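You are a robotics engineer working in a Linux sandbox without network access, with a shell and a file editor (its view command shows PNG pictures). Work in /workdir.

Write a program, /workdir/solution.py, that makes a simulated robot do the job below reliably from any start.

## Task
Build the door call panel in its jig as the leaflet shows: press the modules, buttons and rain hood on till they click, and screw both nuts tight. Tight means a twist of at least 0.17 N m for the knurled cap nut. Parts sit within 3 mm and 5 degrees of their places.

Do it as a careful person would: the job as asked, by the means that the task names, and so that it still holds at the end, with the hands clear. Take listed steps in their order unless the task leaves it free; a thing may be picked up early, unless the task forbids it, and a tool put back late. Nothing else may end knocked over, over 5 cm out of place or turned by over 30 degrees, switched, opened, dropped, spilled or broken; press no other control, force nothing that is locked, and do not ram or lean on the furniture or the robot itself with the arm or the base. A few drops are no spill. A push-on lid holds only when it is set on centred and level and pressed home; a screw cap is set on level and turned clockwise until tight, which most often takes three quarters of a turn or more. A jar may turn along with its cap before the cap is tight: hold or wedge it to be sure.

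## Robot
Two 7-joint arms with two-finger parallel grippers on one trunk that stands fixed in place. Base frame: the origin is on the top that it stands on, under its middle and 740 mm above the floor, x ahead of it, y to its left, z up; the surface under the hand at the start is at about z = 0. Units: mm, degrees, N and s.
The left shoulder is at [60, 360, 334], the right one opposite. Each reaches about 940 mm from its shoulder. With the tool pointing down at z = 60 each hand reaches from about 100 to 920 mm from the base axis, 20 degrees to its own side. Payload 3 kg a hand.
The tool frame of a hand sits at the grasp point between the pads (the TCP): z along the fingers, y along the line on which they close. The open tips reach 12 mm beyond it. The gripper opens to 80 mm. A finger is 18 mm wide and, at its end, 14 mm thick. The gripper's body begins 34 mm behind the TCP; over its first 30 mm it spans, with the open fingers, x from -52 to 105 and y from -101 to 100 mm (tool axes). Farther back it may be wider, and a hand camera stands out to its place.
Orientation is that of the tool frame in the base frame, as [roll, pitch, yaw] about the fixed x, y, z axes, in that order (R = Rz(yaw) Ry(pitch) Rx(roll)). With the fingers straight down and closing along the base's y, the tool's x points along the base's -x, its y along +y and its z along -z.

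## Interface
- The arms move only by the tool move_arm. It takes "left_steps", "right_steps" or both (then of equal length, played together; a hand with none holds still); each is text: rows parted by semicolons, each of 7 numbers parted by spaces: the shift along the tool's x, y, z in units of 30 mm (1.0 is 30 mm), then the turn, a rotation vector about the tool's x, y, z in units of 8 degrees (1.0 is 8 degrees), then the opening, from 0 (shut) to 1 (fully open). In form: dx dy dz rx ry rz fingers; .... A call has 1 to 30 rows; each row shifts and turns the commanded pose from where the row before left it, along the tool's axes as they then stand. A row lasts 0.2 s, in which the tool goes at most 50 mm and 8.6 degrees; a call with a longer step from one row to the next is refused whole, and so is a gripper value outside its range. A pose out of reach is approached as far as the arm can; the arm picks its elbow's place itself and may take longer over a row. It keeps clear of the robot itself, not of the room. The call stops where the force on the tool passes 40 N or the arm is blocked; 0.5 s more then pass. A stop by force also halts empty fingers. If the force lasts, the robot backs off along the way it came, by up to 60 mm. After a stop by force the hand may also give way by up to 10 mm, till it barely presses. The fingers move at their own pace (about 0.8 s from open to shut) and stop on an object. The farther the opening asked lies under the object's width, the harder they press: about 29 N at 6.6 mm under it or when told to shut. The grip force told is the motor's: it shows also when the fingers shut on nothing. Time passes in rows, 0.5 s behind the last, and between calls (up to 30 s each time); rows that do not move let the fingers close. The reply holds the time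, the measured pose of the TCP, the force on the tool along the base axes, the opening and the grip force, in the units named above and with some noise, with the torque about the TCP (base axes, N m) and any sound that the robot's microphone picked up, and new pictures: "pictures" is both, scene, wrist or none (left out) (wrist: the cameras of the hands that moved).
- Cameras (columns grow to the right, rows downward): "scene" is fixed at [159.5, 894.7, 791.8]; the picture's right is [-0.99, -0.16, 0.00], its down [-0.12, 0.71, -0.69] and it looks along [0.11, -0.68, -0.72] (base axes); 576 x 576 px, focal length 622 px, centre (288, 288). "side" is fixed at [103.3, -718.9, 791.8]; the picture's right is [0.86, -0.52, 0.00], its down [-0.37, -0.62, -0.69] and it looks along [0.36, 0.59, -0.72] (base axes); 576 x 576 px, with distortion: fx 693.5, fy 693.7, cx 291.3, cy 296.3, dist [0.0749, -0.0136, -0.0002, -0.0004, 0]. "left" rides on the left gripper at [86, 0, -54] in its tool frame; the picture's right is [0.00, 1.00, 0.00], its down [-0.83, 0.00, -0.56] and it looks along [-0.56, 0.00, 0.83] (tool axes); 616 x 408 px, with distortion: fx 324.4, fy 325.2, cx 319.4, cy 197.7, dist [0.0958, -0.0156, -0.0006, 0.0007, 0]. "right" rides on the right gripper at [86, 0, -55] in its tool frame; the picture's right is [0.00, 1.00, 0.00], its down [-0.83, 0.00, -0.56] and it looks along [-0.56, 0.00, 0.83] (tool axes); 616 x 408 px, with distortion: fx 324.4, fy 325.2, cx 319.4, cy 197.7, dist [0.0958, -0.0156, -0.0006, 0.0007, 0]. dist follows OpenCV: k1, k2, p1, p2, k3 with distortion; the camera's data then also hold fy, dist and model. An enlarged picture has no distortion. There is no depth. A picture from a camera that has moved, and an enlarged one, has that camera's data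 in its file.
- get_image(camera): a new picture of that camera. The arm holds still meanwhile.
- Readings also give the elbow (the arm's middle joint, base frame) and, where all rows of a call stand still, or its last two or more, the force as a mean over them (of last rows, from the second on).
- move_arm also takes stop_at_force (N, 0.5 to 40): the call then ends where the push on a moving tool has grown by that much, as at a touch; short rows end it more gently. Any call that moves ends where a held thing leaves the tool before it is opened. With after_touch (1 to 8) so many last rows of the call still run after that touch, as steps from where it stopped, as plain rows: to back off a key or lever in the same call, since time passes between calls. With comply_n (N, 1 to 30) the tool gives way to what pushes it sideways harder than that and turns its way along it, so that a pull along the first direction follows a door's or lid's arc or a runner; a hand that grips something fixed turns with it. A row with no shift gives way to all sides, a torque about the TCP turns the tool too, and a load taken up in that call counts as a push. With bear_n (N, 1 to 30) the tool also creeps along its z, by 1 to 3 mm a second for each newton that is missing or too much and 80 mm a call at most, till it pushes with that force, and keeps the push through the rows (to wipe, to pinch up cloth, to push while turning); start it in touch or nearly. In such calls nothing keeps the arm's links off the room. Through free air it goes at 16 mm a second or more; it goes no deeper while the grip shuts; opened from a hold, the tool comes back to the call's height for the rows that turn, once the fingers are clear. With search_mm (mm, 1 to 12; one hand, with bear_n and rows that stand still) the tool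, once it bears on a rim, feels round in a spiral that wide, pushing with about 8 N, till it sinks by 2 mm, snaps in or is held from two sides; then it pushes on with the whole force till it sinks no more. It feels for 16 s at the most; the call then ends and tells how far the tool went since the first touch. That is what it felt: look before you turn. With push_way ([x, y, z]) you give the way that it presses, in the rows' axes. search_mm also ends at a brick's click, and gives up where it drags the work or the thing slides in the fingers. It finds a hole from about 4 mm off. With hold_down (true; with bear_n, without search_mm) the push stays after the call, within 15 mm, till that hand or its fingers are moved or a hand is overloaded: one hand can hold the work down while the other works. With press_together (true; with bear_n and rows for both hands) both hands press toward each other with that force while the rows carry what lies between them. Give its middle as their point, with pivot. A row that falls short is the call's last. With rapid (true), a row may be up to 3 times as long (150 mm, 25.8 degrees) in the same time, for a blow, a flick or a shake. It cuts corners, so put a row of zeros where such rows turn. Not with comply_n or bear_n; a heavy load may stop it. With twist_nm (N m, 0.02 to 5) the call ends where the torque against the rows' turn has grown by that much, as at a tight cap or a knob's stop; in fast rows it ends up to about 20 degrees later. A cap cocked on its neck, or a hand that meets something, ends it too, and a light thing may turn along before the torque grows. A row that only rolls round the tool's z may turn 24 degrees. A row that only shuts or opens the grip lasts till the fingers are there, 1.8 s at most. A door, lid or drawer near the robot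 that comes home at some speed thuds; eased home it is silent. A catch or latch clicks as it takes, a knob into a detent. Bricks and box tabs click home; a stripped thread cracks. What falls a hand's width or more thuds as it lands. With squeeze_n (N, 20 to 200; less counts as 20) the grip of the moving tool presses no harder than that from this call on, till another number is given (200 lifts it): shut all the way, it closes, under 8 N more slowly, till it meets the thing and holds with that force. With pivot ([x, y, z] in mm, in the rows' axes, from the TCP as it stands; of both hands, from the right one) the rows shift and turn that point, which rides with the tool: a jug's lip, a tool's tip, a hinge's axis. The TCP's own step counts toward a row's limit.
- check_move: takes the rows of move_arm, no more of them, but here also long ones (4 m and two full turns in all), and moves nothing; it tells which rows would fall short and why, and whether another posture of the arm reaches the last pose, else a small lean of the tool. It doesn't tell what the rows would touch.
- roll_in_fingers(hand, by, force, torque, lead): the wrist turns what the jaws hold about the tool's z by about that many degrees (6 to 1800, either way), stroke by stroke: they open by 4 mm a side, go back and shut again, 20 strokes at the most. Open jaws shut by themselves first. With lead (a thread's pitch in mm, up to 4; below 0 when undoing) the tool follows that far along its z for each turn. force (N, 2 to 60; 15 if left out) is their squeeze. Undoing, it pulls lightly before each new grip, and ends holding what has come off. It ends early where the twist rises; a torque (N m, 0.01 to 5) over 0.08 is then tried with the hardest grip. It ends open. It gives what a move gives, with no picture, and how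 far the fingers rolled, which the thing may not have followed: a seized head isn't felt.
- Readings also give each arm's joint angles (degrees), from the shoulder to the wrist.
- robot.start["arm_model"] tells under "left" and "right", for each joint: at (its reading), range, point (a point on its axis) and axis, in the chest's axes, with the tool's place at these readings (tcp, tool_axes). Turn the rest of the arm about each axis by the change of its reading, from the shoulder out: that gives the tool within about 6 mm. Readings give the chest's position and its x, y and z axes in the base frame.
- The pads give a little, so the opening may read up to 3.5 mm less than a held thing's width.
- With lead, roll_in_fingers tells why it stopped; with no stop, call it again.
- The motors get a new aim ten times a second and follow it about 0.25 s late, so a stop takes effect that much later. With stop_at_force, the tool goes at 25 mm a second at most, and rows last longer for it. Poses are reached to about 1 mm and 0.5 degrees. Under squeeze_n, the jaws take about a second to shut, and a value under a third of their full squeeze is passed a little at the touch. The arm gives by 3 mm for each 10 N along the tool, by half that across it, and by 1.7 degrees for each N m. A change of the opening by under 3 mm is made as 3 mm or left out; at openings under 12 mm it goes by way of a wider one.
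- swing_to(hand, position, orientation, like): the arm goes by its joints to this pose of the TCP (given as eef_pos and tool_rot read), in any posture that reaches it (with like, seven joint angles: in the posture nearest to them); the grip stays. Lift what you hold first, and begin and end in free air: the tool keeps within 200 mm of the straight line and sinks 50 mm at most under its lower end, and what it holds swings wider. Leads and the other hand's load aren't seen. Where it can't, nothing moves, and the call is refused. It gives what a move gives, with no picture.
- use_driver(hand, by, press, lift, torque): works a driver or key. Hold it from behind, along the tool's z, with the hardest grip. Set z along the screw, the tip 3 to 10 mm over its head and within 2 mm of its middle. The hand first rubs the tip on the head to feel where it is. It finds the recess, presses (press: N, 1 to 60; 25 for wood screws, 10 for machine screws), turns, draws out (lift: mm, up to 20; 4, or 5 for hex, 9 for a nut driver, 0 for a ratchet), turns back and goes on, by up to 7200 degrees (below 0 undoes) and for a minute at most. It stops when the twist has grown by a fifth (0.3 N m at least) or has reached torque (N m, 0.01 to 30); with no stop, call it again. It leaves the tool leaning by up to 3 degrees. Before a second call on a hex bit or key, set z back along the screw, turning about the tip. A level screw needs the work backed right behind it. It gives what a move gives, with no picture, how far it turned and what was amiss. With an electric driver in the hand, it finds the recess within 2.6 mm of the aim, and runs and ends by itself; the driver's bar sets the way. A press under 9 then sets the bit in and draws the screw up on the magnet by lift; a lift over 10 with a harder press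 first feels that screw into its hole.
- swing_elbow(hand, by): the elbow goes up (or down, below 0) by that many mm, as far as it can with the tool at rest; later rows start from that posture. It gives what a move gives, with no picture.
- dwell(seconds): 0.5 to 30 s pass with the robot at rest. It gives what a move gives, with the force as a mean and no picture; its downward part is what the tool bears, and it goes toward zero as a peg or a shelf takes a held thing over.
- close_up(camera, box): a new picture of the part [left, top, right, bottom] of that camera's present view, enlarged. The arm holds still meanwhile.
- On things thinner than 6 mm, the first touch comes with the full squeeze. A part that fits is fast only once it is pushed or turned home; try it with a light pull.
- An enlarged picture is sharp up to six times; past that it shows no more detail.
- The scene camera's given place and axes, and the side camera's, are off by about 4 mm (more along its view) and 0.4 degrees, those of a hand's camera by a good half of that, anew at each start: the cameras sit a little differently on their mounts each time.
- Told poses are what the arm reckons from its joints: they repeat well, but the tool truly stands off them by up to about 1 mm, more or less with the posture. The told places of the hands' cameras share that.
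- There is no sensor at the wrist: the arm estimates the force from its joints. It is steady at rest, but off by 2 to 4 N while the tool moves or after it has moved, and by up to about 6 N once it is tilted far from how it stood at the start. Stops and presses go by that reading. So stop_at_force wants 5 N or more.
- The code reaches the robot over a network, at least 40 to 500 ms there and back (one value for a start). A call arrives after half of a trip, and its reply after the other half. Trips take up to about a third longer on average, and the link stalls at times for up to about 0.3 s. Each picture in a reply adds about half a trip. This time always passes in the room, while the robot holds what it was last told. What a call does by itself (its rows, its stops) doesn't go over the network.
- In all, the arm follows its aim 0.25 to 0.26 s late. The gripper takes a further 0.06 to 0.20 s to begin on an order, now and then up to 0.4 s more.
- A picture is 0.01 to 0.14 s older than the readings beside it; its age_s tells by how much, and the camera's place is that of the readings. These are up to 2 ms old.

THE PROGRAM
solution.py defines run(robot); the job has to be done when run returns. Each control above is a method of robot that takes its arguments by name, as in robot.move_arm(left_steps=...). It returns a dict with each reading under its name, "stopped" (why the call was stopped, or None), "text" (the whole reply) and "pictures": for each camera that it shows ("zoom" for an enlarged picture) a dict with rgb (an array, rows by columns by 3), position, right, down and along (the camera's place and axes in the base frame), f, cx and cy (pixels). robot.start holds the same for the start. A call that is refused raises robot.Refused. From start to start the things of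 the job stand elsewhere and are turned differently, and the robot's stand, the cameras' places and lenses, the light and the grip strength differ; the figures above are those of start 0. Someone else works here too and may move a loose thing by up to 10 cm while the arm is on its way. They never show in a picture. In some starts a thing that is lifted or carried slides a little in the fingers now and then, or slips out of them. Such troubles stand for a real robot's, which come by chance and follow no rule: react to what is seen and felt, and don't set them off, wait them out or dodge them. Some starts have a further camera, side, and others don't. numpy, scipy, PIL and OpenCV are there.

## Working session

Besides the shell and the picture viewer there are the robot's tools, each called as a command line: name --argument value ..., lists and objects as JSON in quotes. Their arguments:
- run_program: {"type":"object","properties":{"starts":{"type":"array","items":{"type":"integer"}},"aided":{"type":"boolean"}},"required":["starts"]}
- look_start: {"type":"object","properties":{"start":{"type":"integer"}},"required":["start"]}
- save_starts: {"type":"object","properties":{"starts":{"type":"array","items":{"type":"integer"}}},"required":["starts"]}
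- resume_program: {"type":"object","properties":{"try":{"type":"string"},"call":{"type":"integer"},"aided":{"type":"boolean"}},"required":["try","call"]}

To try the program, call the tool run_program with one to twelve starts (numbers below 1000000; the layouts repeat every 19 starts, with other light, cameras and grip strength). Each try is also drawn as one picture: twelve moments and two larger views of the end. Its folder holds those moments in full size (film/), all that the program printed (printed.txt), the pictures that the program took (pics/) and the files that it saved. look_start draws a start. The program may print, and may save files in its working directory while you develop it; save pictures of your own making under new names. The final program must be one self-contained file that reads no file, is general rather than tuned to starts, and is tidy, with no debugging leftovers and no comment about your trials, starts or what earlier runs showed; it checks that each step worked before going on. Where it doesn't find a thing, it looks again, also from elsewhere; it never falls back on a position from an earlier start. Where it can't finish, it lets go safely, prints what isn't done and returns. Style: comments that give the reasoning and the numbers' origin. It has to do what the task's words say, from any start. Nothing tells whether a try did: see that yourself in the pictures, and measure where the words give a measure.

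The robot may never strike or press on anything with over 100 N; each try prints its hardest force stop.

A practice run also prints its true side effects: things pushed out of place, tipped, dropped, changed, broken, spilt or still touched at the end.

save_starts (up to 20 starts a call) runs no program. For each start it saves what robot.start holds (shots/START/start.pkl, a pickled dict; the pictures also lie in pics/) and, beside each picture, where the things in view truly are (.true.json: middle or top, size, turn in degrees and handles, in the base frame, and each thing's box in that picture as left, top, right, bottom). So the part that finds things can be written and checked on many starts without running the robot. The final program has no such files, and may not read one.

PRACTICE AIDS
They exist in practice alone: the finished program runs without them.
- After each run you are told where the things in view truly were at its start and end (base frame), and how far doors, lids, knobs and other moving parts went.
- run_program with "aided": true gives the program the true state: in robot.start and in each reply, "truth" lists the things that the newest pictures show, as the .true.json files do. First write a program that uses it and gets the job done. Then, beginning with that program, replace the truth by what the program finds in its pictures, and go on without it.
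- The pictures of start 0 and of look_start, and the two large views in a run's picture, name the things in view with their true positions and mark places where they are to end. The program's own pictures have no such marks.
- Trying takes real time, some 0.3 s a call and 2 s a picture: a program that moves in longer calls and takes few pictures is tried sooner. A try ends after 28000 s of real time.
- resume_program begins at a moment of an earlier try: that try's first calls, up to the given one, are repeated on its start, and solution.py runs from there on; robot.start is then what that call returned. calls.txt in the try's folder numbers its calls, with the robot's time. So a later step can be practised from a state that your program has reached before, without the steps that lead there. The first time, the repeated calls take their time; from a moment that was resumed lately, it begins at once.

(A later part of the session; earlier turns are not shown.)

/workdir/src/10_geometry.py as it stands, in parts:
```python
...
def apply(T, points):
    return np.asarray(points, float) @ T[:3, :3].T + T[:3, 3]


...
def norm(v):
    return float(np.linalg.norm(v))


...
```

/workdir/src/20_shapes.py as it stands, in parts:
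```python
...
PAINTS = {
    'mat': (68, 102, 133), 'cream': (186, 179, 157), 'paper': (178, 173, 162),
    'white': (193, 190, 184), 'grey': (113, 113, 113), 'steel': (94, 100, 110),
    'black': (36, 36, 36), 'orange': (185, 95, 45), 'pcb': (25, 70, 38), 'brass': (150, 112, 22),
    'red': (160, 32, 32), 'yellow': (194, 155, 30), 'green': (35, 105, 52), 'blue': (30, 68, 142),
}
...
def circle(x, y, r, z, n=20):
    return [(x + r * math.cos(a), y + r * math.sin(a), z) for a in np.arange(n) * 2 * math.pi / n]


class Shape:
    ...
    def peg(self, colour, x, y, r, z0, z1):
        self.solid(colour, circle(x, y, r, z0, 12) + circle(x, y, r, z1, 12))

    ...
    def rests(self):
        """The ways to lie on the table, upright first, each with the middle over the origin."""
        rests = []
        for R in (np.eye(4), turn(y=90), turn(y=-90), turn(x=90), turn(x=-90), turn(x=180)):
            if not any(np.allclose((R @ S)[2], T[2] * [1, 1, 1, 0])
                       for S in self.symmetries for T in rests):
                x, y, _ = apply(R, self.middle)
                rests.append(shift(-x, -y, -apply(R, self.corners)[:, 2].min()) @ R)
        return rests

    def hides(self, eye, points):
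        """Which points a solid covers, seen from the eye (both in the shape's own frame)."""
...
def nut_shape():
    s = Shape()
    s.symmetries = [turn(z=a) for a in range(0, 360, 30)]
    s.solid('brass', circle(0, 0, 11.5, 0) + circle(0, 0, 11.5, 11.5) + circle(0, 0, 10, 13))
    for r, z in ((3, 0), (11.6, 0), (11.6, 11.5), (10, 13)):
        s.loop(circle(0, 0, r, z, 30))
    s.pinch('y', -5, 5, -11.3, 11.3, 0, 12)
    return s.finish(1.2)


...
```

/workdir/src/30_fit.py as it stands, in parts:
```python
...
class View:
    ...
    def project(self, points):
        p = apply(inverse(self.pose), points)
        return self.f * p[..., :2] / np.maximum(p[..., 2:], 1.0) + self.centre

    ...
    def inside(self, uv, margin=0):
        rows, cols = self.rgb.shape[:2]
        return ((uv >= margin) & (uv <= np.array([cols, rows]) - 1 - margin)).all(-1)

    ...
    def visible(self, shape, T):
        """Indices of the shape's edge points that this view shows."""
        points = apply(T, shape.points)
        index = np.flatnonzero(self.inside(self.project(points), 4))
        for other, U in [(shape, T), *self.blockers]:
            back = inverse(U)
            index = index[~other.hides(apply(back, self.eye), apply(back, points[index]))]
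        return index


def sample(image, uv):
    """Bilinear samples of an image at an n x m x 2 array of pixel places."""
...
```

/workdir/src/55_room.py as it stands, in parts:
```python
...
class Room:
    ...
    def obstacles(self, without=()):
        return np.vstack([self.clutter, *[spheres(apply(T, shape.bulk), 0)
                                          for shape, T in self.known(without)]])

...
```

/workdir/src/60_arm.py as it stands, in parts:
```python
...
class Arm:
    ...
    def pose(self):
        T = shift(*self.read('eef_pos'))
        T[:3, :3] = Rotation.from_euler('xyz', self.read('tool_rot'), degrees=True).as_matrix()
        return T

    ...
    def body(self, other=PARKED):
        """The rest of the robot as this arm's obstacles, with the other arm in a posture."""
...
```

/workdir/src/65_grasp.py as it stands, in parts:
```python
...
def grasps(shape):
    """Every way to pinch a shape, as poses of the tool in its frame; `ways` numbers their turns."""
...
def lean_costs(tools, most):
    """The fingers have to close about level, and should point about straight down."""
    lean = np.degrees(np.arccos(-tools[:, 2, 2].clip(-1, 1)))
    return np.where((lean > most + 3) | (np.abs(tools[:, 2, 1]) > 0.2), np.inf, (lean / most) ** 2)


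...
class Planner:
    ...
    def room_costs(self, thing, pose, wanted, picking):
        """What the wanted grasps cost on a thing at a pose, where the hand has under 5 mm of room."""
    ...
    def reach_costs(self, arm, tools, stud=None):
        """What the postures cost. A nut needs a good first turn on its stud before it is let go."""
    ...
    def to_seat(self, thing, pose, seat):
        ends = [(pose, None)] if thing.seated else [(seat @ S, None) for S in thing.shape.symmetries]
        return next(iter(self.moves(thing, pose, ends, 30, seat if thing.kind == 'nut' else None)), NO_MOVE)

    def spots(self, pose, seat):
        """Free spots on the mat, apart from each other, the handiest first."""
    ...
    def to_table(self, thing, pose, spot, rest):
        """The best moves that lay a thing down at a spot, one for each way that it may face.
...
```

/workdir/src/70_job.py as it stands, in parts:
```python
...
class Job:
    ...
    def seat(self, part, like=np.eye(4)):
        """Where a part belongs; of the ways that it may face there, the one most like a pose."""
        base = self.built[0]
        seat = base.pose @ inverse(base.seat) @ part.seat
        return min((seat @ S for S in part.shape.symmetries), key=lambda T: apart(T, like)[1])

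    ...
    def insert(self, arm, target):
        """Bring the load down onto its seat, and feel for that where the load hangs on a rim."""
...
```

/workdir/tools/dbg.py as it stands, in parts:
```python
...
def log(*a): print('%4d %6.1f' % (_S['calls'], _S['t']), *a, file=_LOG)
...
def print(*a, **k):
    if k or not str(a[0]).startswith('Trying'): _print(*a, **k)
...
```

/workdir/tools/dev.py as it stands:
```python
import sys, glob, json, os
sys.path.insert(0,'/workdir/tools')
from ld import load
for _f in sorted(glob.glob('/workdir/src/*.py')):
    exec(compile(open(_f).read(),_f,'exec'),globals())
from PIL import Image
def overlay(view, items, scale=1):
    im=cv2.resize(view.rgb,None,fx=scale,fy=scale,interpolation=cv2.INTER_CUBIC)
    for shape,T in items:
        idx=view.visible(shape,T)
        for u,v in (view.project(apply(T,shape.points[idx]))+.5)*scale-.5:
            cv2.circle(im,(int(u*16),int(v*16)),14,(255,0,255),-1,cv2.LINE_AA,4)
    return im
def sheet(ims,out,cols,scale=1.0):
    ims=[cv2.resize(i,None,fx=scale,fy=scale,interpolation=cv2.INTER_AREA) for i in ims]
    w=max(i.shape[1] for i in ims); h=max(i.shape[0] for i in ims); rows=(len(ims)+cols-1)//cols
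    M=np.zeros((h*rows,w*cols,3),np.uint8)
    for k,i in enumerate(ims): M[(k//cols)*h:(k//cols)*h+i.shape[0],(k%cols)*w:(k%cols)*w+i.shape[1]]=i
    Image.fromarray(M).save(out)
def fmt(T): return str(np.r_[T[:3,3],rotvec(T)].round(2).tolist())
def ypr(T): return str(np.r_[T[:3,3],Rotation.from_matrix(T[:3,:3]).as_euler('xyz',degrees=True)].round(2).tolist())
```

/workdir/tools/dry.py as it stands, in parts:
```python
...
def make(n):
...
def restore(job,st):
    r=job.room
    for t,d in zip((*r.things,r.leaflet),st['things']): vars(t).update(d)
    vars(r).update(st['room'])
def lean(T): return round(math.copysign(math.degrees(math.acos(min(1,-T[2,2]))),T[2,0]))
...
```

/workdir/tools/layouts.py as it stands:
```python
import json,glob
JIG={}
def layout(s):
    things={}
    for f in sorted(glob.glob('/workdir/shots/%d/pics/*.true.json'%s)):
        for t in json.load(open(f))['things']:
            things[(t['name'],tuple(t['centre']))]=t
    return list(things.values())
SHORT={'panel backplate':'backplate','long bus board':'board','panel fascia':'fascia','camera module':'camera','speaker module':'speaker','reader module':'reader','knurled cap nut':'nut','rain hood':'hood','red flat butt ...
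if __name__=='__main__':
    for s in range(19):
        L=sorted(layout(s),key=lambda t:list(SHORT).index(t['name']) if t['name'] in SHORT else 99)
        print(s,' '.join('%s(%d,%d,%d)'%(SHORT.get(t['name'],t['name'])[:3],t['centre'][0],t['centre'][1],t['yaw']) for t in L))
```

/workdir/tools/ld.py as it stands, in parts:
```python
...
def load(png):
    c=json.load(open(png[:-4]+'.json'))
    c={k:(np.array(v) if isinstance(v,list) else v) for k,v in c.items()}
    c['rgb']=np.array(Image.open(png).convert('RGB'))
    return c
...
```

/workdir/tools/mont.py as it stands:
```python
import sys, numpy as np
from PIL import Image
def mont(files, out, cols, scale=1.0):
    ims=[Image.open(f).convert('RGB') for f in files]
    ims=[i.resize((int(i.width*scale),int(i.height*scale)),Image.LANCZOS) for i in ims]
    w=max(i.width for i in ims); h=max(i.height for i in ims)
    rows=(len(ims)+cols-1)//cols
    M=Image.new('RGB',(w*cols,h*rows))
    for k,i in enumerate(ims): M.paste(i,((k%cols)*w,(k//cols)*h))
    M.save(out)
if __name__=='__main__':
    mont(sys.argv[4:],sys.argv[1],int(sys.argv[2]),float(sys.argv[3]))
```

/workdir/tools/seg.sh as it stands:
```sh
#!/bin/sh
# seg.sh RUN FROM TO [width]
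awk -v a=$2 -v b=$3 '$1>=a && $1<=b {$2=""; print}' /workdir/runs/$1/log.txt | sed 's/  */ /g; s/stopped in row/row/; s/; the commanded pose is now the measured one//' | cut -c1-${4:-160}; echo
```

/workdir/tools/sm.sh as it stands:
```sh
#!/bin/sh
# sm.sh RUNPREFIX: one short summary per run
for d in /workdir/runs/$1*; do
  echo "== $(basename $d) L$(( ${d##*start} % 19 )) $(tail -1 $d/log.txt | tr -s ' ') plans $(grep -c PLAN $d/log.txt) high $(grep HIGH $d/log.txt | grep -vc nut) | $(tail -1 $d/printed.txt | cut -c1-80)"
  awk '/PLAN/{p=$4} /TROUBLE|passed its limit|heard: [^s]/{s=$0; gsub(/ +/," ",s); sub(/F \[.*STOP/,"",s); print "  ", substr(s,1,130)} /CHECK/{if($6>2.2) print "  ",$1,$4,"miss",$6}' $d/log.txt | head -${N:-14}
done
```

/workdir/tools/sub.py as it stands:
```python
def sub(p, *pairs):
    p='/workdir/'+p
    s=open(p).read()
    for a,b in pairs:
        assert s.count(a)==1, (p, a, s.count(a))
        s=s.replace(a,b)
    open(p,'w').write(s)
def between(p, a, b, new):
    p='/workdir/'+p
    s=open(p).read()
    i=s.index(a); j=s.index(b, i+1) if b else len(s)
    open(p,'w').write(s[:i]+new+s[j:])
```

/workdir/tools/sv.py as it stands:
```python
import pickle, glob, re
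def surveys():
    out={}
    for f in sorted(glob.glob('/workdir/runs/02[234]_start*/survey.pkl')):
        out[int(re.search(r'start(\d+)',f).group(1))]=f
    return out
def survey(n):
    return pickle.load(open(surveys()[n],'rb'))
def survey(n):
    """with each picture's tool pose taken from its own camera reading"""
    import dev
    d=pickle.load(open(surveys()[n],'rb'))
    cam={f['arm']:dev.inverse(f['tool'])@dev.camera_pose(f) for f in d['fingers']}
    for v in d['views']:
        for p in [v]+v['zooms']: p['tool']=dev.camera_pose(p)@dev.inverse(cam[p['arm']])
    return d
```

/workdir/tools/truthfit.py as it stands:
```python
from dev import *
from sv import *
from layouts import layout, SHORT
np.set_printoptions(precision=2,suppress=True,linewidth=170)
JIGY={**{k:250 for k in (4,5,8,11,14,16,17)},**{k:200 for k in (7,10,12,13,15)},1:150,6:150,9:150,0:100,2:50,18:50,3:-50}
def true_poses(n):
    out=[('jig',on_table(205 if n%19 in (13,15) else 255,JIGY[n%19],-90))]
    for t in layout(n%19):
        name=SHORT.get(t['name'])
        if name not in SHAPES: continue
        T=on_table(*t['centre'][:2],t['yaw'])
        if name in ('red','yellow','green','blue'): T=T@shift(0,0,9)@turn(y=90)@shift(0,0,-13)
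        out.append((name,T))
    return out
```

```bash
cd /workdir; N=30 tools/sm.sh 037_start2005;  N=30 tools/sm.sh 037_start2008; N=30 tools/sm.sh 037_start2010; N=30 tools/sm.sh 037_start1998; tools/seg.sh 037_start2005 840 1010 170
```

```text
== 037_start2005 L10 1270 1870.1 END cpu 123 plans 28 high 7 | Not done: nut, hood.
    200 270.3 TROUBLE the camera does not go onto its seat
   244 camera miss 2.6
    289 400.7 press r z 46.8  heard: snap stopped in row 11 (right hand): the force on the tool passed its limit at 42 N (the reading
    439 639.8 press r z 42.7  heard: snap stopped in row 11 (right hand): the force on the tool passed its limit at 44 N (the reading
    900 1344.7 travel l z 106.9  heard: thud stopped (left hand): the held thing left the tool; the commanded pose is now the measure
    900 1344.7 TROUBLE the nut slipped out of the fingers
   1007 1490.7 TROUBLE the nut is not where it was
   1027 1513.9 TROUBLE the nut is not where it was
   1048 1536.9 TROUBLE the nut is not where it was
   1080 1585.8 TROUBLE the nut is not where it was
   1112 1633.2 TROUBLE the nut is not where it was
   1132 1654.6 TROUBLE the nut is not where it was
   1186 1727.0 TROUBLE the nut does not show on its seat
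   1213 1777.5 TROUBLE the nut is not where it was
   1257 1850.5 TROUBLE the nut could not be fitted
== 037_start2008 L13  703 1032.2 END cpu 88 plans 19 high 4 | Not done: red, yellow, green, blue, reader, fascia, nut, nut, hood.
    138 186.2 TROUBLE the board does not show in the fingers as it should
    146 195.5 TROUBLE the board does not show in the fingers as it should
   236 board miss 2.7
    253 352.1 TROUBLE the camera slipped out of the fingers
    315 443.2 TROUBLE the camera does not go onto its seat
    453 670.4 TROUBLE the red slipped out of the fingers
    476 707.7 TROUBLE no way is found to move the red
    530 787.7 TROUBLE no way is found to move the red
    551 823.8 TROUBLE no way is found to move the red
    557 829.6 TROUBLE no way is found to move the red
    563 835.5 TROUBLE no way is found to move the red
    569 841.4 TROUBLE no way is found to move the red
    688 1008.1 TROUBLE no way is found to move the red
    694 1014.7 TROUBLE no way is found to move the red
    694 1014.7 TROUBLE the red could not be fitted
== 037_start2010 L15 1582 2542.6 grip r z 78.2 F [0.1, 1.8, 0.4] M [-0.21, 0.05, 0.22] o 2.1 32.2  plans 30 high 7 | TypeError: can't multiply sequence by non-int of type 'numpy.bool'
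   180 board miss 3.4
    180 275.6 TROUBLE the board is not home yet
    229 338.5 TROUBLE the board does not go onto its seat
    308 462.7 TROUBLE the camera does not go onto its seat
    395 594.5 TROUBLE the speaker slipped out of the fingers
    541 838.0 TROUBLE the red slipped out of the fingers
    626 974.7 TROUBLE the yellow does not show in the fingers as it should
    633 983.2 TROUBLE the yellow does not show in the fingers as it should
    928 1489.1 TROUBLE the blue slipped out of the fingers
   1572 2530.2 TROUBLE the hood is not home yet
== 037_start1998 L3 1140 1805.9 END cpu 104 plans 24 high 3 | The panel is built.
    183 255.0 TROUBLE the camera does not go onto its seat
    257 369.8 TROUBLE the speaker does not show in the fingers as it should
    580 894.8 TROUBLE the green does not show in the fingers as it should
840 stroke 136 z 65.2 aim 65.0 nut 47.2 F [1.9, -3.2, 2.1] o 22.8
841 screw r z 65.2 F [1.7, -0.8, 4.3] M [0.17, 0.13, 0.34] o 22.6 29.1 STOP row 14 (right hand): the torque grew by the amount asked
847 stroke 136 z 64.3 aim 64.7 nut 46.9 F [1.3, -1.2, 1.8] o 22.4
854 stroke 136 z 64.5 aim 64.3 nut 46.5 F [1.0, 0.0, 3.9] o 22.4
855 screw r z 64.1 F [2.5, -3.6, 4.1] M [0.28, 0.25, 0.09] o 22.8 28.9 STOP row 13 (right hand): the torque grew by the amount asked
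861 stroke 136 z 65.0 aim 64.2 nut 46.4 F [0.8, -3.6, 1.4] o 22.6
862 screw r z 65.0 F [-0.3, -2.1, 3.1] M [0.37, 0.03, 0.14] o 22.4 28.6 STOP row 4 (right hand): the torque grew by the amount asked
866 fit view_seat panel sup 0.68 by [0.25 0.31 1.24 0.00 -0.01 -0.05] 255.1 201.3 11.2 0.0 0.0 -89.9
866 fit check_seat nut sup 0.75 by [-0.52 0.00 -0.01 0.21 1.09 0.06] 254.5 330.8 46.7 -0.4 1.0 -29.9
866 fit check_seat nut sup 0.65 by [-0.88 -0.20 -5.26 0.43 1.60 1.31] 254.1 330.6 46.5 -0.4 1.6 -28.6
866 CHECK nut miss 0.6 [-0.00 -0.52 -0.01 -1.09 0.21 0.06] fast True [255.0, 330.0, 52.0] 122.0 0
866 PLAN nut cpu 82 left cost 3.6 w 23 lean 15/15 G -1.6 2.7 17.8 180.0 -15.0 -60.0 -> seat
888 fit view_seat panel sup 0.67 by [0.59 -0.53 0.94 -0.00 -0.00 0.04] 255.7 200.8 10.9 0.0 -0.0 -89.9
894 fit take nut sup 0.63 by [-0.55 -1.79 -0.09 -0.00 0.00 0.82] 198.2 -92.1 -0.0 -0.0 0.0 -19.9
898 grip l z 18.6 F [-1.9, 1.4, 1.9] M [-0.28, -0.3, 0.2] o 22.6 29.4
900 travel l z 106.9 F [-1.7, 0.8, -0.4] M [-0.11, -0.36, 0.04] o 0.0 20.5 STOP heard: thud stopped (left hand): the held thing left the tool
900 TROUBLE the nut slipped out of the fingers
922 identify 49 0.47 nut 161.5 10.9 0.1 -0.0 0.0 -32.4 | 0.40 hood
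928 identify 49 0.52 nut 161.4 12.7 0.0 -0.0 0.0 -23.4 | 0.36 hood
948 identify 49 0.53 nut 161.6 9.6 -0.0 -0.0 -0.0 66.9 | 0.36 hood
980 fit chart_mat leaflet sup 0.71 by [0.65 3.65 -3.61 0.33 -0.06 0.49] 660.6 168.6 -3.6 0.1 0.3 -83.5
986 identify 49 0.47 nut 160.8 12.4 -0.0 0.0 -0.0 -21.1 | 0.39 hood
988 identify 182 0.37 nut 715.2 -80.6 11.5 -2.6 90.0 73.9 | 0.24 hood
994 identify 49 0.61 nut 161.7 12.7 0.1 -0.0 0.0 -117.4 | 0.35 hood
994 PLAN nut cpu 88 right cost 3.0 w 23 lean 0/0 G 0.0 -0.0 16.0 180.0 0.0 120.0 -> seat
1002 fit view_seat panel sup 0.69 by [-0.46 0.58 1.83 -0.01 -0.00 -0.03] 255.3 201.4 11.8 0.0 -0.0 -89.9
1007 fit take nut sup 0.40 by [-1.40 -1.06 0.20 -0.01 -0.00 -0.07] 160.3 11.6 0.3 -0.0 0.0 -117.5
1007 TROUBLE the nut is not where it was
```

```bash
cd /workdir; cd runs/037_start2005; ls o0994* o1007* o118* o0894*; python3 ../../tools/mont.py /tmp/m.png 2 1 o0994_id_nut.jpg o1007_take_nut.jpg o1186_check_seat_nut.jpg o0894_take_nut.jpg; cd ../..;  tools/seg.sh 037_start2005 1133 1186 170 | grep -v stroke; ls runs/037_start2005 | grep -v "^o0\|^o1\|^state"
```

```text
o0894_take_nut.jpg
o0994_id_nut.jpg
o1007_take_nut.jpg
o1186_check_seat_nut.jpg
o1186_view_seat_panel.jpg
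1141 identify 49 0.58 nut 160.1 11.5 0.0 -0.0 -0.0 -9.3 | 0.38 hood
1141 PLAN nut cpu 101 right cost 3.7 w 23 lean -15/-15 G 3.2 0.0 17.8 180.0 15.0 0.0 -> seat
1148 fit view_seat panel sup 0.63 by [-0.30 -0.19 0.50 0.00 -0.00 -0.02] 254.8 201.5 10.5 0.0 0.0 -89.8
1153 fit take nut sup 0.47 by [-0.09 -0.10 0.13 -0.00 -0.00 0.67] 160.1 11.4 0.1 -0.0 -0.0 -8.6
1157 grip r z 18.5 F [0.4, 0.3, 2.6] M [0.15, 0.09, 0.12] o 23.2 29.6
1163 fit view_load nut sup 0.50 by [0.57 -0.08 -0.17 -0.01 2.40 0.00]
1166 lower 7.75
1168 fit view_load nut sup 0.49 by [0.81 -0.05 -0.69 -0.03 1.68 0.00]
1168 HIGH nut mean [0.38 1.36 8.17] max 8.5
1170 screw r z 71.3 F [0.6, -1.6, 4.0] M [0.26, 0.25, 0.29] o 23.2 28.7 STOP row 15 (right hand): the torque grew by the amount asked
1186 fit view_seat panel sup 0.67 by [0.70 0.03 1.22 -0.01 -0.00 0.07] 255.5 201.5 11.2 0.0 -0.0 -89.8
1186 fit check_seat nut sup 0.06 by [0.68 -0.12 0.07 -2.38 2.43 0.05] 256.7 71.9 46.8 2.4 2.4 90.3
1186 fit check_seat nut sup 0.08 by [-0.33 -0.84 1.75 3.83 1.26 0.25] 255.7 71.2 53.5 1.2 -3.8 90.4
1186 TROUBLE the nut does not show on its seat

calls.txt
film
film.png
log.txt
mounts.txt
pics
printed.txt
solution.py
```

View /tmp/m.png

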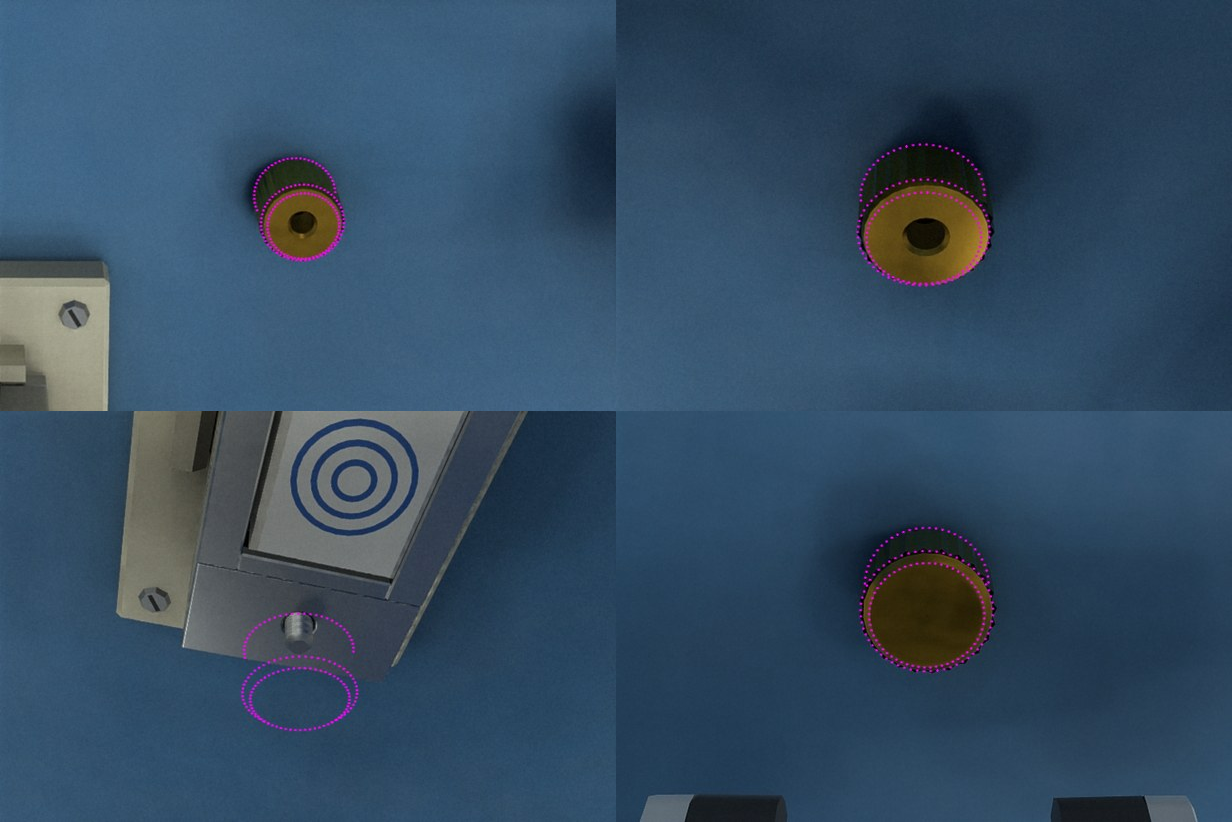

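```bash
cd /workdir; tools/seg.sh 037_start2008 100 150 170;  tools/seg.sh 037_start2008 236 260 170; tools/seg.sh 037_start2008 425 570 170; cd runs/037_start2008; ls state_04* state_05*; python3 ../../tools/mont.py /tmp/m.png 3 0.8 o0138_view_load* o0146_view_load* o047*_id_* ../037_start2010/o0626_view_load* ../037_start1998/o0257_view_load* ../037_start1998/o0580_view_load*
```

```text
100 insert r z 26.7 F [-1.0, 0.1, 1.4] M [-0.06, -0.13, 0.01] o 47.8 27.5 STOP the right tool went since the first touch: [0.0, -0.2, -2.9] row 4 (right hand): it sank an
102 fit view_load backplate sup 0.77 by [-0.92 0.00 -0.19 -0.03 -0.81 -0.18]
102 down backplate mean [0.02 0.79 0.35] max 0.7
106 fit view_seat panel sup 0.85 by [0.10 -1.04 0.43 -0.04 -0.00 0.04] 206.1 199.0 0.4 0.0 -0.0 -90.0
106 fit check_seat backplate sup 0.62 by [-0.03 1.30 -0.46 0.09 0.15 -0.31] 206.1 200.3 10.0 -0.2 0.0 -90.3
106 fit check_seat backplate sup 0.62 by [0.01 3.13 -5.57 -0.31 0.03 -0.33] 206.1 202.2 9.9 -0.0 -0.4 -90.3
106 CHECK backplate miss 1.8 [-1.30 -0.03 -0.46 -0.15 0.09 -0.31] fast True [206.0, 200.0, 31.0] -90.0 0
106 PLAN board cpu 16 left cost 17.4 w 12 lean 45/45 G -29.5 -13.2 22.3 180.0 -45.0 90.0 -> 70.0 160.0 0.0 0.0 0.0 90.0
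124 fit take board sup 0.77 by [0.68 -0.25 0.02 0.00 -0.04 0.03] 251.7 503.5 0.7 0.0 0.1 -172.2
128 grip l z 22.7 F [-1.7, -0.4, -0.8] M [0.03, -0.1, 0.15] o 11.2 28.1
138 fit view_load board sup 0.06 by [1.46 0.10 0.86 -0.34 0.61 -0.19]
138 TROUBLE the board does not show in the fingers as it should
146 fit view_load board sup 0.09 by [-1.26 -0.04 -2.83 0.51 -0.96 -0.01]
146 TROUBLE the board does not show in the fingers as it should

236 fit view_seat panel sup 0.66 by [0.03 -0.69 -0.19 -0.02 0.00 -0.05] 206.2 200.4 9.8 0.0 -0.0 -90.3
236 fit check_seat board sup 0.64 by [-0.44 -1.90 1.07 0.30 -0.20 -0.34] 205.8 198.5 20.9 0.2 0.3 -90.7
236 fit check_seat board sup 0.62 by [-0.44 -2.14 -3.44 0.15 -0.62 -0.39] 205.8 198.3 21.4 0.6 0.1 -90.7
236 CHECK board miss 2.7 [1.90 -0.44 1.07 0.20 0.30 -0.34] fast True [206.0, 199.0, 29.0] -90.0 0
236 PLAN camera cpu 28 right cost 6.2 w 30 lean -15/-15 G -0.0 -16.6 25.0 -180.0 15.0 -90.0 -> seat
242 fit view_seat panel sup 0.65 by [0.24 -0.94 0.28 0.00 0.01 0.01] 206.5 199.5 10.3 -0.0 0.0 -90.3
248 fit take camera sup 0.75 by [-0.01 1.21 0.77 0.00 0.01 -0.10] 271.1 -161.5 0.7 0.0 0.0 107.8
252 grip r z 25.7 F [-0.5, 0.4, 0.3] M [-0.16, 0.01, 0.14] o 29.2 28.2
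253 rise r z 85.3 F [0.3, 1.3, -0.8] M [-0.09, -0.01, -0.05] o 0.0 21.1 STOP row 4 (right hand): the held thing left the tool
253 TROUBLE the camera slipped out of the fingers

426 grip l z 17.2 F [1.4, -0.2, 0.7] M [0.0, 0.22, 0.03] o 29.8 27.8
432 fit view_load red sup 0.79 by [-0.42 -0.00 0.83 0.04 0.32 -0.00]
435 lower 0.20
437 PLAN red cpu 69 left cost 6.5 w 30 lean 45/-30 G -11.8 0.0 20.6 180.0 45.0 180.0 -> 410.0 -20.0 0.0 0.0 0.0 120.0
445 fit take red sup 0.56 by [0.24 -0.92 0.04 0.01 -0.01 -0.12] 421.1 -14.7 9.0 -178.6 90.0 31.2
449 grip l z 21.0 F [-1.3, -0.1, 0.5] M [0.1, 0.02, -0.12] o 29.6 27.9
453 travel l z 98.0 F [0.1, 1.8, 0.6] M [-0.24, -0.04, 0.03] o 0.0 22.2 STOP stopped (left hand): the held thing left the tool
453 TROUBLE the red slipped out of the fingers
476 identify 49 0.63 red 468.3 123.1 25.1 -180.0 -0.0 -31.7 | 0.58 blue
476 PLAN red cpu 70
476 TROUBLE no way is found to move the red
500 identify 49 0.75 green 467.5 124.3 25.0 -180.0 0.0 148.1 | 0.75 red
502 identify 49 0.73 green 242.5 -48.2 9.3 45.6 90.0 139.1 | 0.39 nut
526 identify 49 0.38 nut 396.8 132.3 11.5 1.6 90.0 -148.6 | 0.36 hood
528 identify 49 0.76 green 243.6 -49.3 9.1 54.4 90.0 148.1 | 0.44 nut
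530 identify 49 0.63 red 468.5 123.2 25.2 -180.0 0.0 148.1 | 0.58 blue
530 PLAN red cpu 74
530 TROUBLE no way is found to move the red
551 identify 49 0.75 green 467.5 123.9 25.0 180.0 0.0 148.1 | 0.75 red
551 PLAN red cpu 75
551 TROUBLE no way is found to move the red
557 identify 49 0.75 green 467.6 124.1 25.1 -180.0 0.0 148.0 | 0.75 red
557 PLAN red cpu 76
557 TROUBLE no way is found to move the red
563 identify 49 0.75 green 467.6 124.1 25.1 -180.0 0.0 148.1 | 0.75 red
563 PLAN red cpu 77
563 TROUBLE no way is found to move the red
569 identify 49 0.75 green 467.6 124.1 25.1 -180.0 -0.0 -31.9 | 0.75 red
569 PLAN red cpu 78
569 TROUBLE no way is found to move the red

state_0437.pkl
state_0476.pkl
state_0530.pkl
state_0551.pkl
state_0557.pkl
state_0563.pkl
state_0569.pkl
```

View /tmp/m.png

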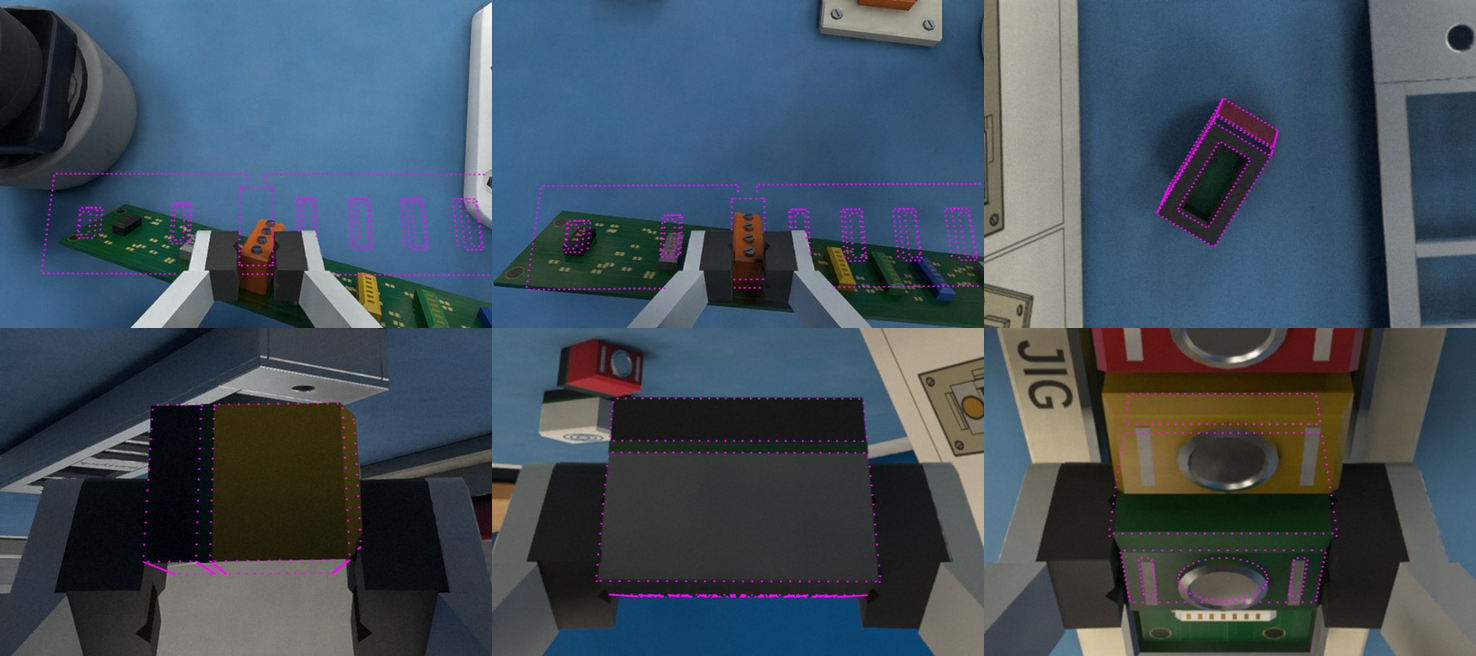

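```bash
cd /workdir; for d in runs/03[4-7]*; do [ -f $d/log.txt ] && awk -v d=$(basename $d) '/PLAN/{p=$4" "$7" w"$11" "$13" G "$15" "$16" "$17} / grip /{g=$1; gt=$2} /left the tool/{w=$3; z=$6} /slipped/{s=1; print d, $1, p, "calls since grip", $1-g, "t", $2-gt, w, z} s&&/identify/{print "     ", $5,$6,$7,$8,$9,$10,$11; s=0}' $d/log.txt; done; cd tools; cat > /tmp/t.py <<'E'
import sys; sys.argv=['x']; sys.path.insert(0,'/workdir/tools')
from dry import *
r,job=make(2008); restore(job,pickle.load(open('/workdir/runs/037_start2008/state_0476.pkl','rb')))
t=[p for p in job.parts if p.kind=='red'][0]; P=job.planner
P.obstacles,P.rated=job.room.obstacles([t]),{}
G=grasps(t.shape); lc=lean_costs(t.pose@G.poses,45); rc=P.room_costs(t,t.pose,np.isfinite(lc),True)
for w in np.unique(G.widths):
    i=np.flatnonzero(np.isfinite(rc)&(G.widths==w)); print(w, sorted(set(lean(t.pose@G.poses[k]) for k in i)))
for spot in itertools.islice(P.spots(t.pose,job.seat(t)),3):
    for rest in t.shape.rests:
        ms=P.to_table(t,t.pose,spot,rest); print(spot,rest[2,:3].round(),len(ms),[round(m.cost,1) for m in ms[:3]])
print(job.room.leaflet.pose[:3,3])
E
OMP_NUM_THREADS=1 python3 /tmp/t.py
```

```text
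037_start2005 900 nut left w23 15/15 G -1.6 2.7 17.8 calls since grip 2 t 4.7 travel 106.9
      0.47 nut 161.5 10.9 0.1 -0.0 0.0
037_start2008 253 camera right w30 -15/-15 G -0.0 -16.6 25.0 calls since grip 1 t 1.4 rise 85.3
      0.60 camera 255.0 -133.0 15.2 90.0 -0.0
037_start2008 453 red left w30 45/-30 G -11.8 0.0 20.6 calls since grip 4 t 6.9 travel 98.0
      0.63 red 468.3 123.1 25.1 -180.0 -0.0
037_start2010 395 speaker right w30 -30/-30 G -6.8 0.0 23.5 calls since grip 3 t 4.7 travel 109.6
      0.74 speaker 334.5 -280.7 0.2 -0.0 0.0
037_start2010 541 red right w30 0/0 G -0.0 0.0 21.5 calls since grip 1 t 1.6 rise 81.4
      0.70 red 554.9 -76.6 0.1 0.0 0.0
037_start2010 928 blue left w30 -30/45 G -9.0 0.0 16.9 calls since grip 4 t 6.4 travel 102.0
      0.71 blue 357.7 42.9 15.0 90.0 0.0
17.999999999999993 []
25.000000000000007 []
30.0 [-15, 0, 15, 30]
[410. -20.   0.] [0. 0. 1.] 0 []
[410. -20.   0.] [-1.  0.  0.] 0 []
[410. -20.   0.] [0. 1. 0.] 0 []
[410. -20.   0.] [ 0.  0. -1.] 12 [np.float64(0.2), np.float64(0.2), np.float64(0.2)]
[ 70. 140.   0.] [0. 0. 1.] 0 []
[ 70. 140.   0.] [-1.  0.  0.] 0 []
[ 70. 140.   0.] [0. 1. 0.] 0 []
[ 70. 140.   0.] [ 0.  0. -1.] 10 [np.float64(1.9), np.float64(2.0), np.float64(2.0)]
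[ 570. -140.    0.] [0. 0. 1.] 0 []
[ 570. -140.    0.] [-1.  0.  0.] 0 []
[ 570. -140.    0.] [0. 1. 0.] 0 []
[ 570. -140.    0.] [ 0.  0. -1.] 12 [np.float64(0.2), np.float64(0.2), np.float64(0.2)]
[606.4 204.7   0.9]
```

```bash
cd /workdir; tools/seg.sh 037_start1998 555 600 170; cd tools; cat > /tmp/t.py <<'E'
import sys; sys.argv=['x']; sys.path.insert(0,'/workdir/tools')
from dry import *
import matplotlib; matplotlib.use('Agg')
E
python3 -c "import matplotlib" ; cat > /workdir/tools/plot.py <<'E'
"""plot.py RUN CALL [RUN CALL..]: the room as the program knows it"""
import sys; a=sys.argv[1:]; sys.argv=['x']; sys.path.insert(0,'/workdir/tools')
from dry import *
ims=[]
for run,call in zip(a[::2],a[1::2]):
    r,job=make(int(run.split('start')[1])); restore(job,pickle.load(open('/workdir/runs/%s/state_%04d.pkl'%(run,int(call)),'rb')))
    im=np.full((480,800,3),255,np.uint8); px=lambda p:(int((900-p[1])/2),int((800-p[0])/2))
    for p in job.room.clutter: cv2.circle(im,px(p),5,(200,200,255),-1)
    for p in job.arms[0].body():
        if p[2]<120: cv2.circle(im,px(p),int(p[3]/2),(180,180,180),1)
    for t in (*job.room.things,job.room.leaflet):
        if t.pose is not None:
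            for c,k in t.shape.solids: cv2.fillConvexPoly(im,cv2.convexHull(np.array([px(p) for p in apply(t.pose,k)])),PAINTS[c][::-1])
    ims.append(im)
cv2.imwrite('/tmp/m.png',np.hstack(ims))
E
OMP_NUM_THREADS=1 python3 plot.py 037_start2008 106 037_start2006 $(ls ../runs/037_start2006/state_* | sed -n 2p | sed 's/.*_//; s/.pkl//'); grep PLAN ../runs/037_start2006/log.txt | head -4
```

```text
555 PLAN green cpu 71 left cost 0.5 w 30 lean 0/0 G -0.0 0.0 21.5 180.0 0.0 180.0 -> seat
560 fit view_seat panel sup 0.64 by [0.02 -0.00 0.47 0.00 0.01 0.02] 256.4 -50.4 10.5 -0.0 0.0 -90.0
565 fit take green sup 0.75 by [2.23 -3.86 0.32 -0.01 -0.01 0.31] 132.2 -103.9 0.3 -0.0 0.0 120.3
569 grip l z 22.4 F [0.0, -0.5, 0.1] M [0.1, 0.37, 0.05] o 29.2 31.2
575 fit view_load green sup 0.67 by [0.41 0.04 -0.05 -0.02 0.11 0.06]
578 lower 4.18
580 fit view_load green sup 0.41 by [2.60 -0.02 -0.11 0.05 3.75 0.00]
580 TROUBLE the green does not show in the fingers as it should
586 fit view_load green sup 0.67 by [0.10 0.01 -0.13 0.03 -0.24 -0.01]
589 lower 0.37
591 PLAN green cpu 73 left cost 1.3 w 30 lean -15/-15 G -3.1 0.0 23.5 180.0 15.0 180.0 -> seat
597 fit view_seat panel sup 0.59 by [-0.03 -0.14 0.43 0.00 0.01 0.00] 256.4 -50.5 10.4 -0.0 0.0 -90.0

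  62   81.2 PLAN backplate cpu 12 right cost 0.8 w 48 lean 0/0 G -0.0 0.0 16.0 180.0 0.0 0.0 -> seat
  91  113.9 PLAN board cpu 14 left cost 25.2 w 28 lean 45/-45 G -20.7 0.0 17.9 180.0 -45.0 180.0 -> 265.9 -32.8 117.5 120.0 -90.0 0.0
 130  175.8 PLAN board cpu 15 right cost 16.7 w 28 lean -45/45 G -20.7 0.0 17.9 180.0 -45.0 180.0 -> 110.0 120.0 0.0 0.0 0.0 60.0
 154  213.2 PLAN board cpu 16Traceback (most recent call last):
  File "<string>", line 1, in <module>
    import matplotlib
ModuleNotFoundError: No module named 'matplotlib'
```

View /tmp/m.png

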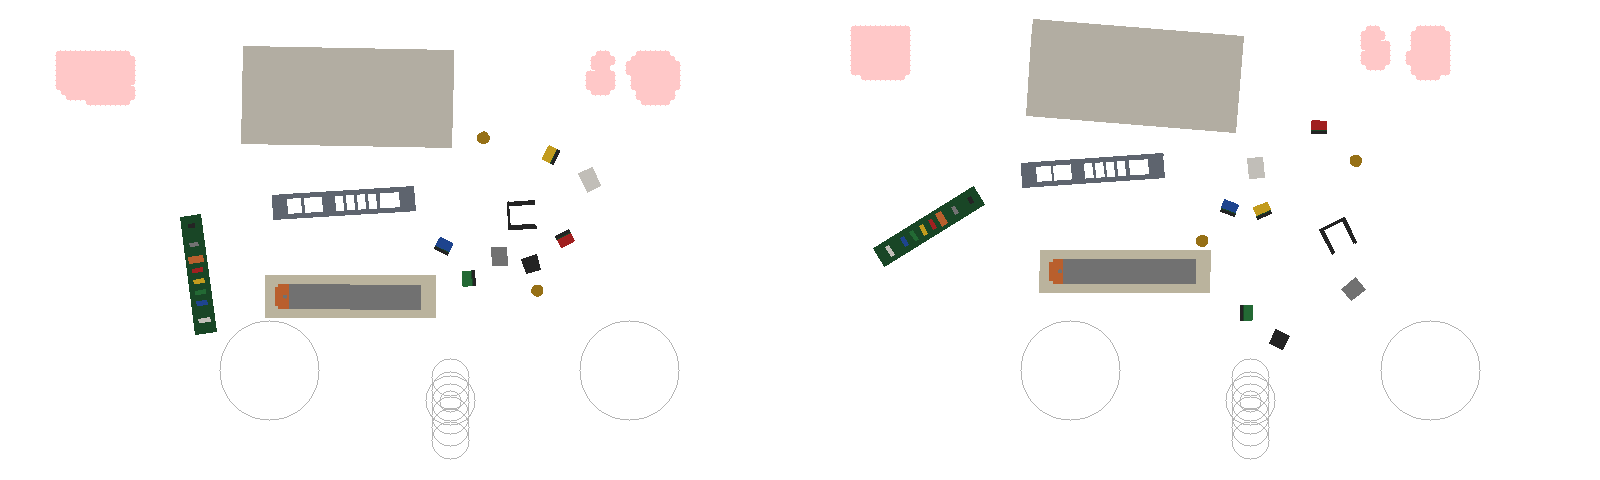

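```bash
cd /workdir/tools; cat > why.py <<'E'
"""why.py RUN CALL KIND: picks and relay spots as the planner rates them"""
import sys; a=sys.argv[1:]; sys.argv=['x']; sys.path.insert(0,'/workdir/tools')
from dry import *
r,job=make(int(a[0].split('start')[1])); restore(job,pickle.load(open('/workdir/runs/%s/state_%04d.pkl'%(a[0],int(a[1])),'rb')))
t=[p for p in job.parts if p.kind==a[2] and not p.fitted][0]; P=job.planner
P.obstacles,P.rated=job.room.obstacles([t]),{}
G=grasps(t.shape); lc=lean_costs(t.pose@G.poses,45); rc=P.room_costs(t,t.pose,np.isfinite(lc),True); c=G.costs+lc+rc
for arm in job.arms:
    rows=[]
    for w in np.unique(G.ways[np.isfinite(c)]):
        g=np.where(G.ways==w,c,np.inf).argmin(); rr=P.reach_costs(arm,(t.pose@G.poses[g])[None])[0]
        if np.isfinite(rr): rows.append((c[g]+rr,'w%d l%d g%.1f room%.1f reach%.1f'%(G.widths[g],lean(t.pose@G.poses[g]),G.costs[g],rc[g],rr)))
    print(arm.name,[x for _,x in sorted(rows)[:6]])
for spot in itertools.islice(P.spots(t.pose,job.seat(t)),12):
    ms=P.to_table(t,t.pose,spot,t.shape.rests[0]); print(spot[:2],['%s%.1f+%.1f'%(m.arm.name[0],m.cost,P.to_seat(t,m.result,job.seat(t)).cost) for m in ms[:5]])
E
OMP_NUM_THREADS=1 python3 why.py 037_start2008 106 board & OMP_NUM_THREADS=1 python3 why.py 037_start2006 91 board > /tmp/o2; wait; cat /tmp/o2
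```

```text
left ['w28 l-30 g2.3 room0.3 reach0.0', 'w28 l30 g2.3 room0.3 reach0.0', 'w28 l15 g2.1 room0.2 reach2.0', 'w28 l-15 g2.1 room0.2 reach2.0', 'w28 l0 g1.4 room0.2 reach3.2', 'w28 l0 g1.4 room0.2 reach3.3']
right []
[410. -20.] []
[ 70. 160.] ['l9.5+5.9', 'l11.4+5.9']
[450. -80.] ['l4.1+3.5', 'l4.5+3.4']
[310. 100.] []
[ 570. -140.] ['l3.8+3.4', 'l6.0+3.4']
[350. -60.] []
[150. -40.] ['l3.5+6.5']
[450.  40.] []
[470. 220.] ['l5.8+4.3', 'l5.8+3.6']
[310. 180.] ['l3.5+3.4', 'l6.4+3.4']
[ 490. -140.] []
[310. 260.] ['l3.6+3.4']
left ['w28 l0 g1.4 room0.2 reach0.0', 'w28 l0 g1.4 room0.2 reach0.0', 'w28 l-15 g2.1 room0.2 reach0.1', 'w28 l15 g2.1 room0.2 reach0.1', 'w28 l15 g2.1 room0.2 reach0.3', 'w11 l0 g2.8 room0.4 reach0.0']
right []
[ 430. -120.] []
[270. -40.] []
[470. 100.] []
[370. 160.] []
[610. -60.] ['l4.2+3.4', 'l4.2+5.2']
[370. 240.] ['l2.4+3.4', 'l3.1+3.4']
[310.  20.] []
[530. -60.] []
[330. -80.] ['l1.6+3.8', 'l1.6+3.4', 'l1.6+3.4', 'l2.7+3.4']
[ 230. -100.] ['l1.6+6.1', 'l1.6+4.5']
[ 390. -280.] ['l1.6+4.9', 'l1.6+3.4']
[370. 660.] ['l1.6+7.9', 'l1.6+7.9', 'l1.6+8.4', 'l1.6+9.1', 'l1.6+inf']
```

```bash
cd /workdir; cat > tools/stat.py <<'E'
import sys,glob,re,collections,numpy as np
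D=collections.defaultdict(list); C=collections.defaultdict(list); S=collections.defaultdict(list)
for f in sum([glob.glob('/workdir/runs/%s*/log.txt'%p) for p in sys.argv[1:]],[]):
    for l in open(f):
        w=l.replace('[',' ').replace(']',' ').split()
        if len(w)<4: continue
        k=w[3] if w[3] not in('red','yellow','green','blue') else 'button'
        if w[2] in('down','HIGH'): D[k].append(float(w[-1]))
        if w[2]=='CHECK': C[k].append([float(x) for x in w[5:12]])
        if w[2]=='fit': S[w[3]].append(float(w[6]))
for k,v in D.items():
    c=collections.Counter(np.round(np.array(v)*2)/2); print(k,' '.join('%g:%d'%(a,c[a]) for a in sorted(c)), '| check z %.1f miss med %.1f max %.1f'%(np.median(np.array(C[k])[:,3]),np.median(np.array(C[k])[:,0]),np.array(C[k])[:,0].max()) if C[k] else '')
for k,v in S.items(): print(k,len(v),np.percentile(v,[0,2,10,50]).round(2))
E
python3 tools/stat.py 037
```

```text
backplate 0:2 0.5:1 1:5 1.5:1 3:1 5.5:1 6:2 6.5:1 7:1 | check z -0.4 miss med 1.4 max 1.9
board 1:1 1.5:8 2:3 2.5:2 6:2 7:1 7.5:2 8.5:1 | check z 1.2 miss med 2.4 max 3.4
camera 2:1 2.5:3 3:4 3.5:1 6.5:1 7:1 7.5:3 8:2 | check z 1.3 miss med 1.8 max 4.1
speaker 1:1 1.5:1 2:3 2.5:2 3:1 3.5:2 4.5:2 5.5:1 | check z 0.6 miss med 1.0 max 2.4
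button 0.5:1 1:1 1.5:4 2:11 2.5:6 3:1 4:1 4.5:7 5:6 5.5:5 | check z 0.7 miss med 1.2 max 2.1
reader 1.5:1 2.5:2 3:3 | check z 1.0 miss med 1.2 max 1.4
fascia 0:2 0.5:1 1:2 1.5:1 | check z -0.6 miss med 1.2 max 2.0
nut 4.5:1 5:4 5.5:4 6:2 8.5:1 | check z -0.3 miss med 1.0 max 1.4
hood 0.5:1 1:2 2:2 | check z 0.2 miss med 1.5 max 2.2
fit_mount 20 [0.9  0.9  0.91 0.93]
chart_mat 14 [0.71 0.72 0.75 0.84]
view_seat 202 [0.46 0.51 0.57 0.67]
take 173 [0.02 0.4  0.55 0.75]
view_load 304 [0.06 0.45 0.6  0.7 ]
check_seat 182 [0.06 0.49 0.6  0.7 ]
```

```bash
cd /workdir; ls runs/037_start2005/pics | sed -n '1,4p;200,204p'; cat runs/037_start2005/pics/$(ls runs/037_start2005/pics | grep json | sed -n 100p) | head -c 600; echo; cat tools/truthfit.py | head -20; sed -n 920,923p runs/037_start2005/calls.txt | cut -c1-200
```

```text
000_left.json
000_left.png
000_right.json
000_right.png
334_zoom.png
362_zoom.json
362_zoom.png
375_zoom.json
375_zoom.png
{"position": [256.2, 175.9, 161.9], "right": [-1.0, -0.0037, -0.0005], "down": [-0.0034, 0.8226, 0.5687], "along": [-0.0017, 0.5687, -0.8226], "f": 521.7, "cx": 298.4, "cy": 233.8, "age_s": 0.043}
from dev import *
from sv import *
from layouts import layout, SHORT
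np.set_printoptions(precision=2,suppress=True,linewidth=170)
JIGY={**{k:250 for k in (4,5,8,11,14,16,17)},**{k:200 for k in (7,10,12,13,15)},1:150,6:150,9:150,0:100,2:50,18:50,3:-50}
def true_poses(n):
    out=[('jig',on_table(205 if n%19 in (13,15) else 255,JIGY[n%19],-90))]
    for t in layout(n%19):
        name=SHORT.get(t['name'])
        if name not in SHAPES: continue
        T=on_table(*t['centre'][:2],t['yaw'])
        if name in ('red','yellow','green','blue'): T=T@shift(0,0,9)@turn(y=90)@shift(0,0,-13)
        out.append((name,T))
    return out
920 1380.8 s dwell
921 1380.8 s close_up
922 1383.2 s swing_to
923 1384.7 s swing_to
```

```bash
cd /workdir/tools; cat > /tmp/e.py <<'E'
from sub import *
sub('src/30_fit.py',
("""        points = apply(T, shape.points)
        index = np.flatnonzero(self.inside(self.project(points), 4))
""","""        points = apply(T, shape.points)
        uv = self.project(points)
        index = np.flatnonzero(self.inside(uv, 4))
"""),
("""            index = index[~other.hides(apply(back, self.eye), apply(back, points[index]))]
        return index
""","""            index = index[~other.hides(apply(back, self.eye), apply(back, points[index]))]
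        # Lines that are seen end on, or behind each other, must not outweigh the rest.
        cells = uv[index] // (0.8 * self.f / norm(points.mean(0) - self.eye))
        return np.sort(index[np.unique(cells @ (1, 4096), return_index=True)[1]])
"""))
sub('src/20_shapes.py',
("""    for r, z in ((3, 0), (11.6, 0), (11.6, 11.5), (10, 13)):
""","""    s.peg('black', 0, 0, 3.6, -0.05, 0)       # the hole
    for r, z in ((4.3, 0), (11.3, 0), (11.6, 11.5), (10, 13)):
"""),
("""        return rests

""","""        return [T for T in rests if T[2, 3] < 100]      # a long part does not stand on its end

"""))
E
python3 - < /tmp/e.py; grep -n "return \[T for T" ../src/20_shapes.py
```

```text
104:        return [T for T in rests if T[2, 3] < 100]      # a long part does not stand on its end
```

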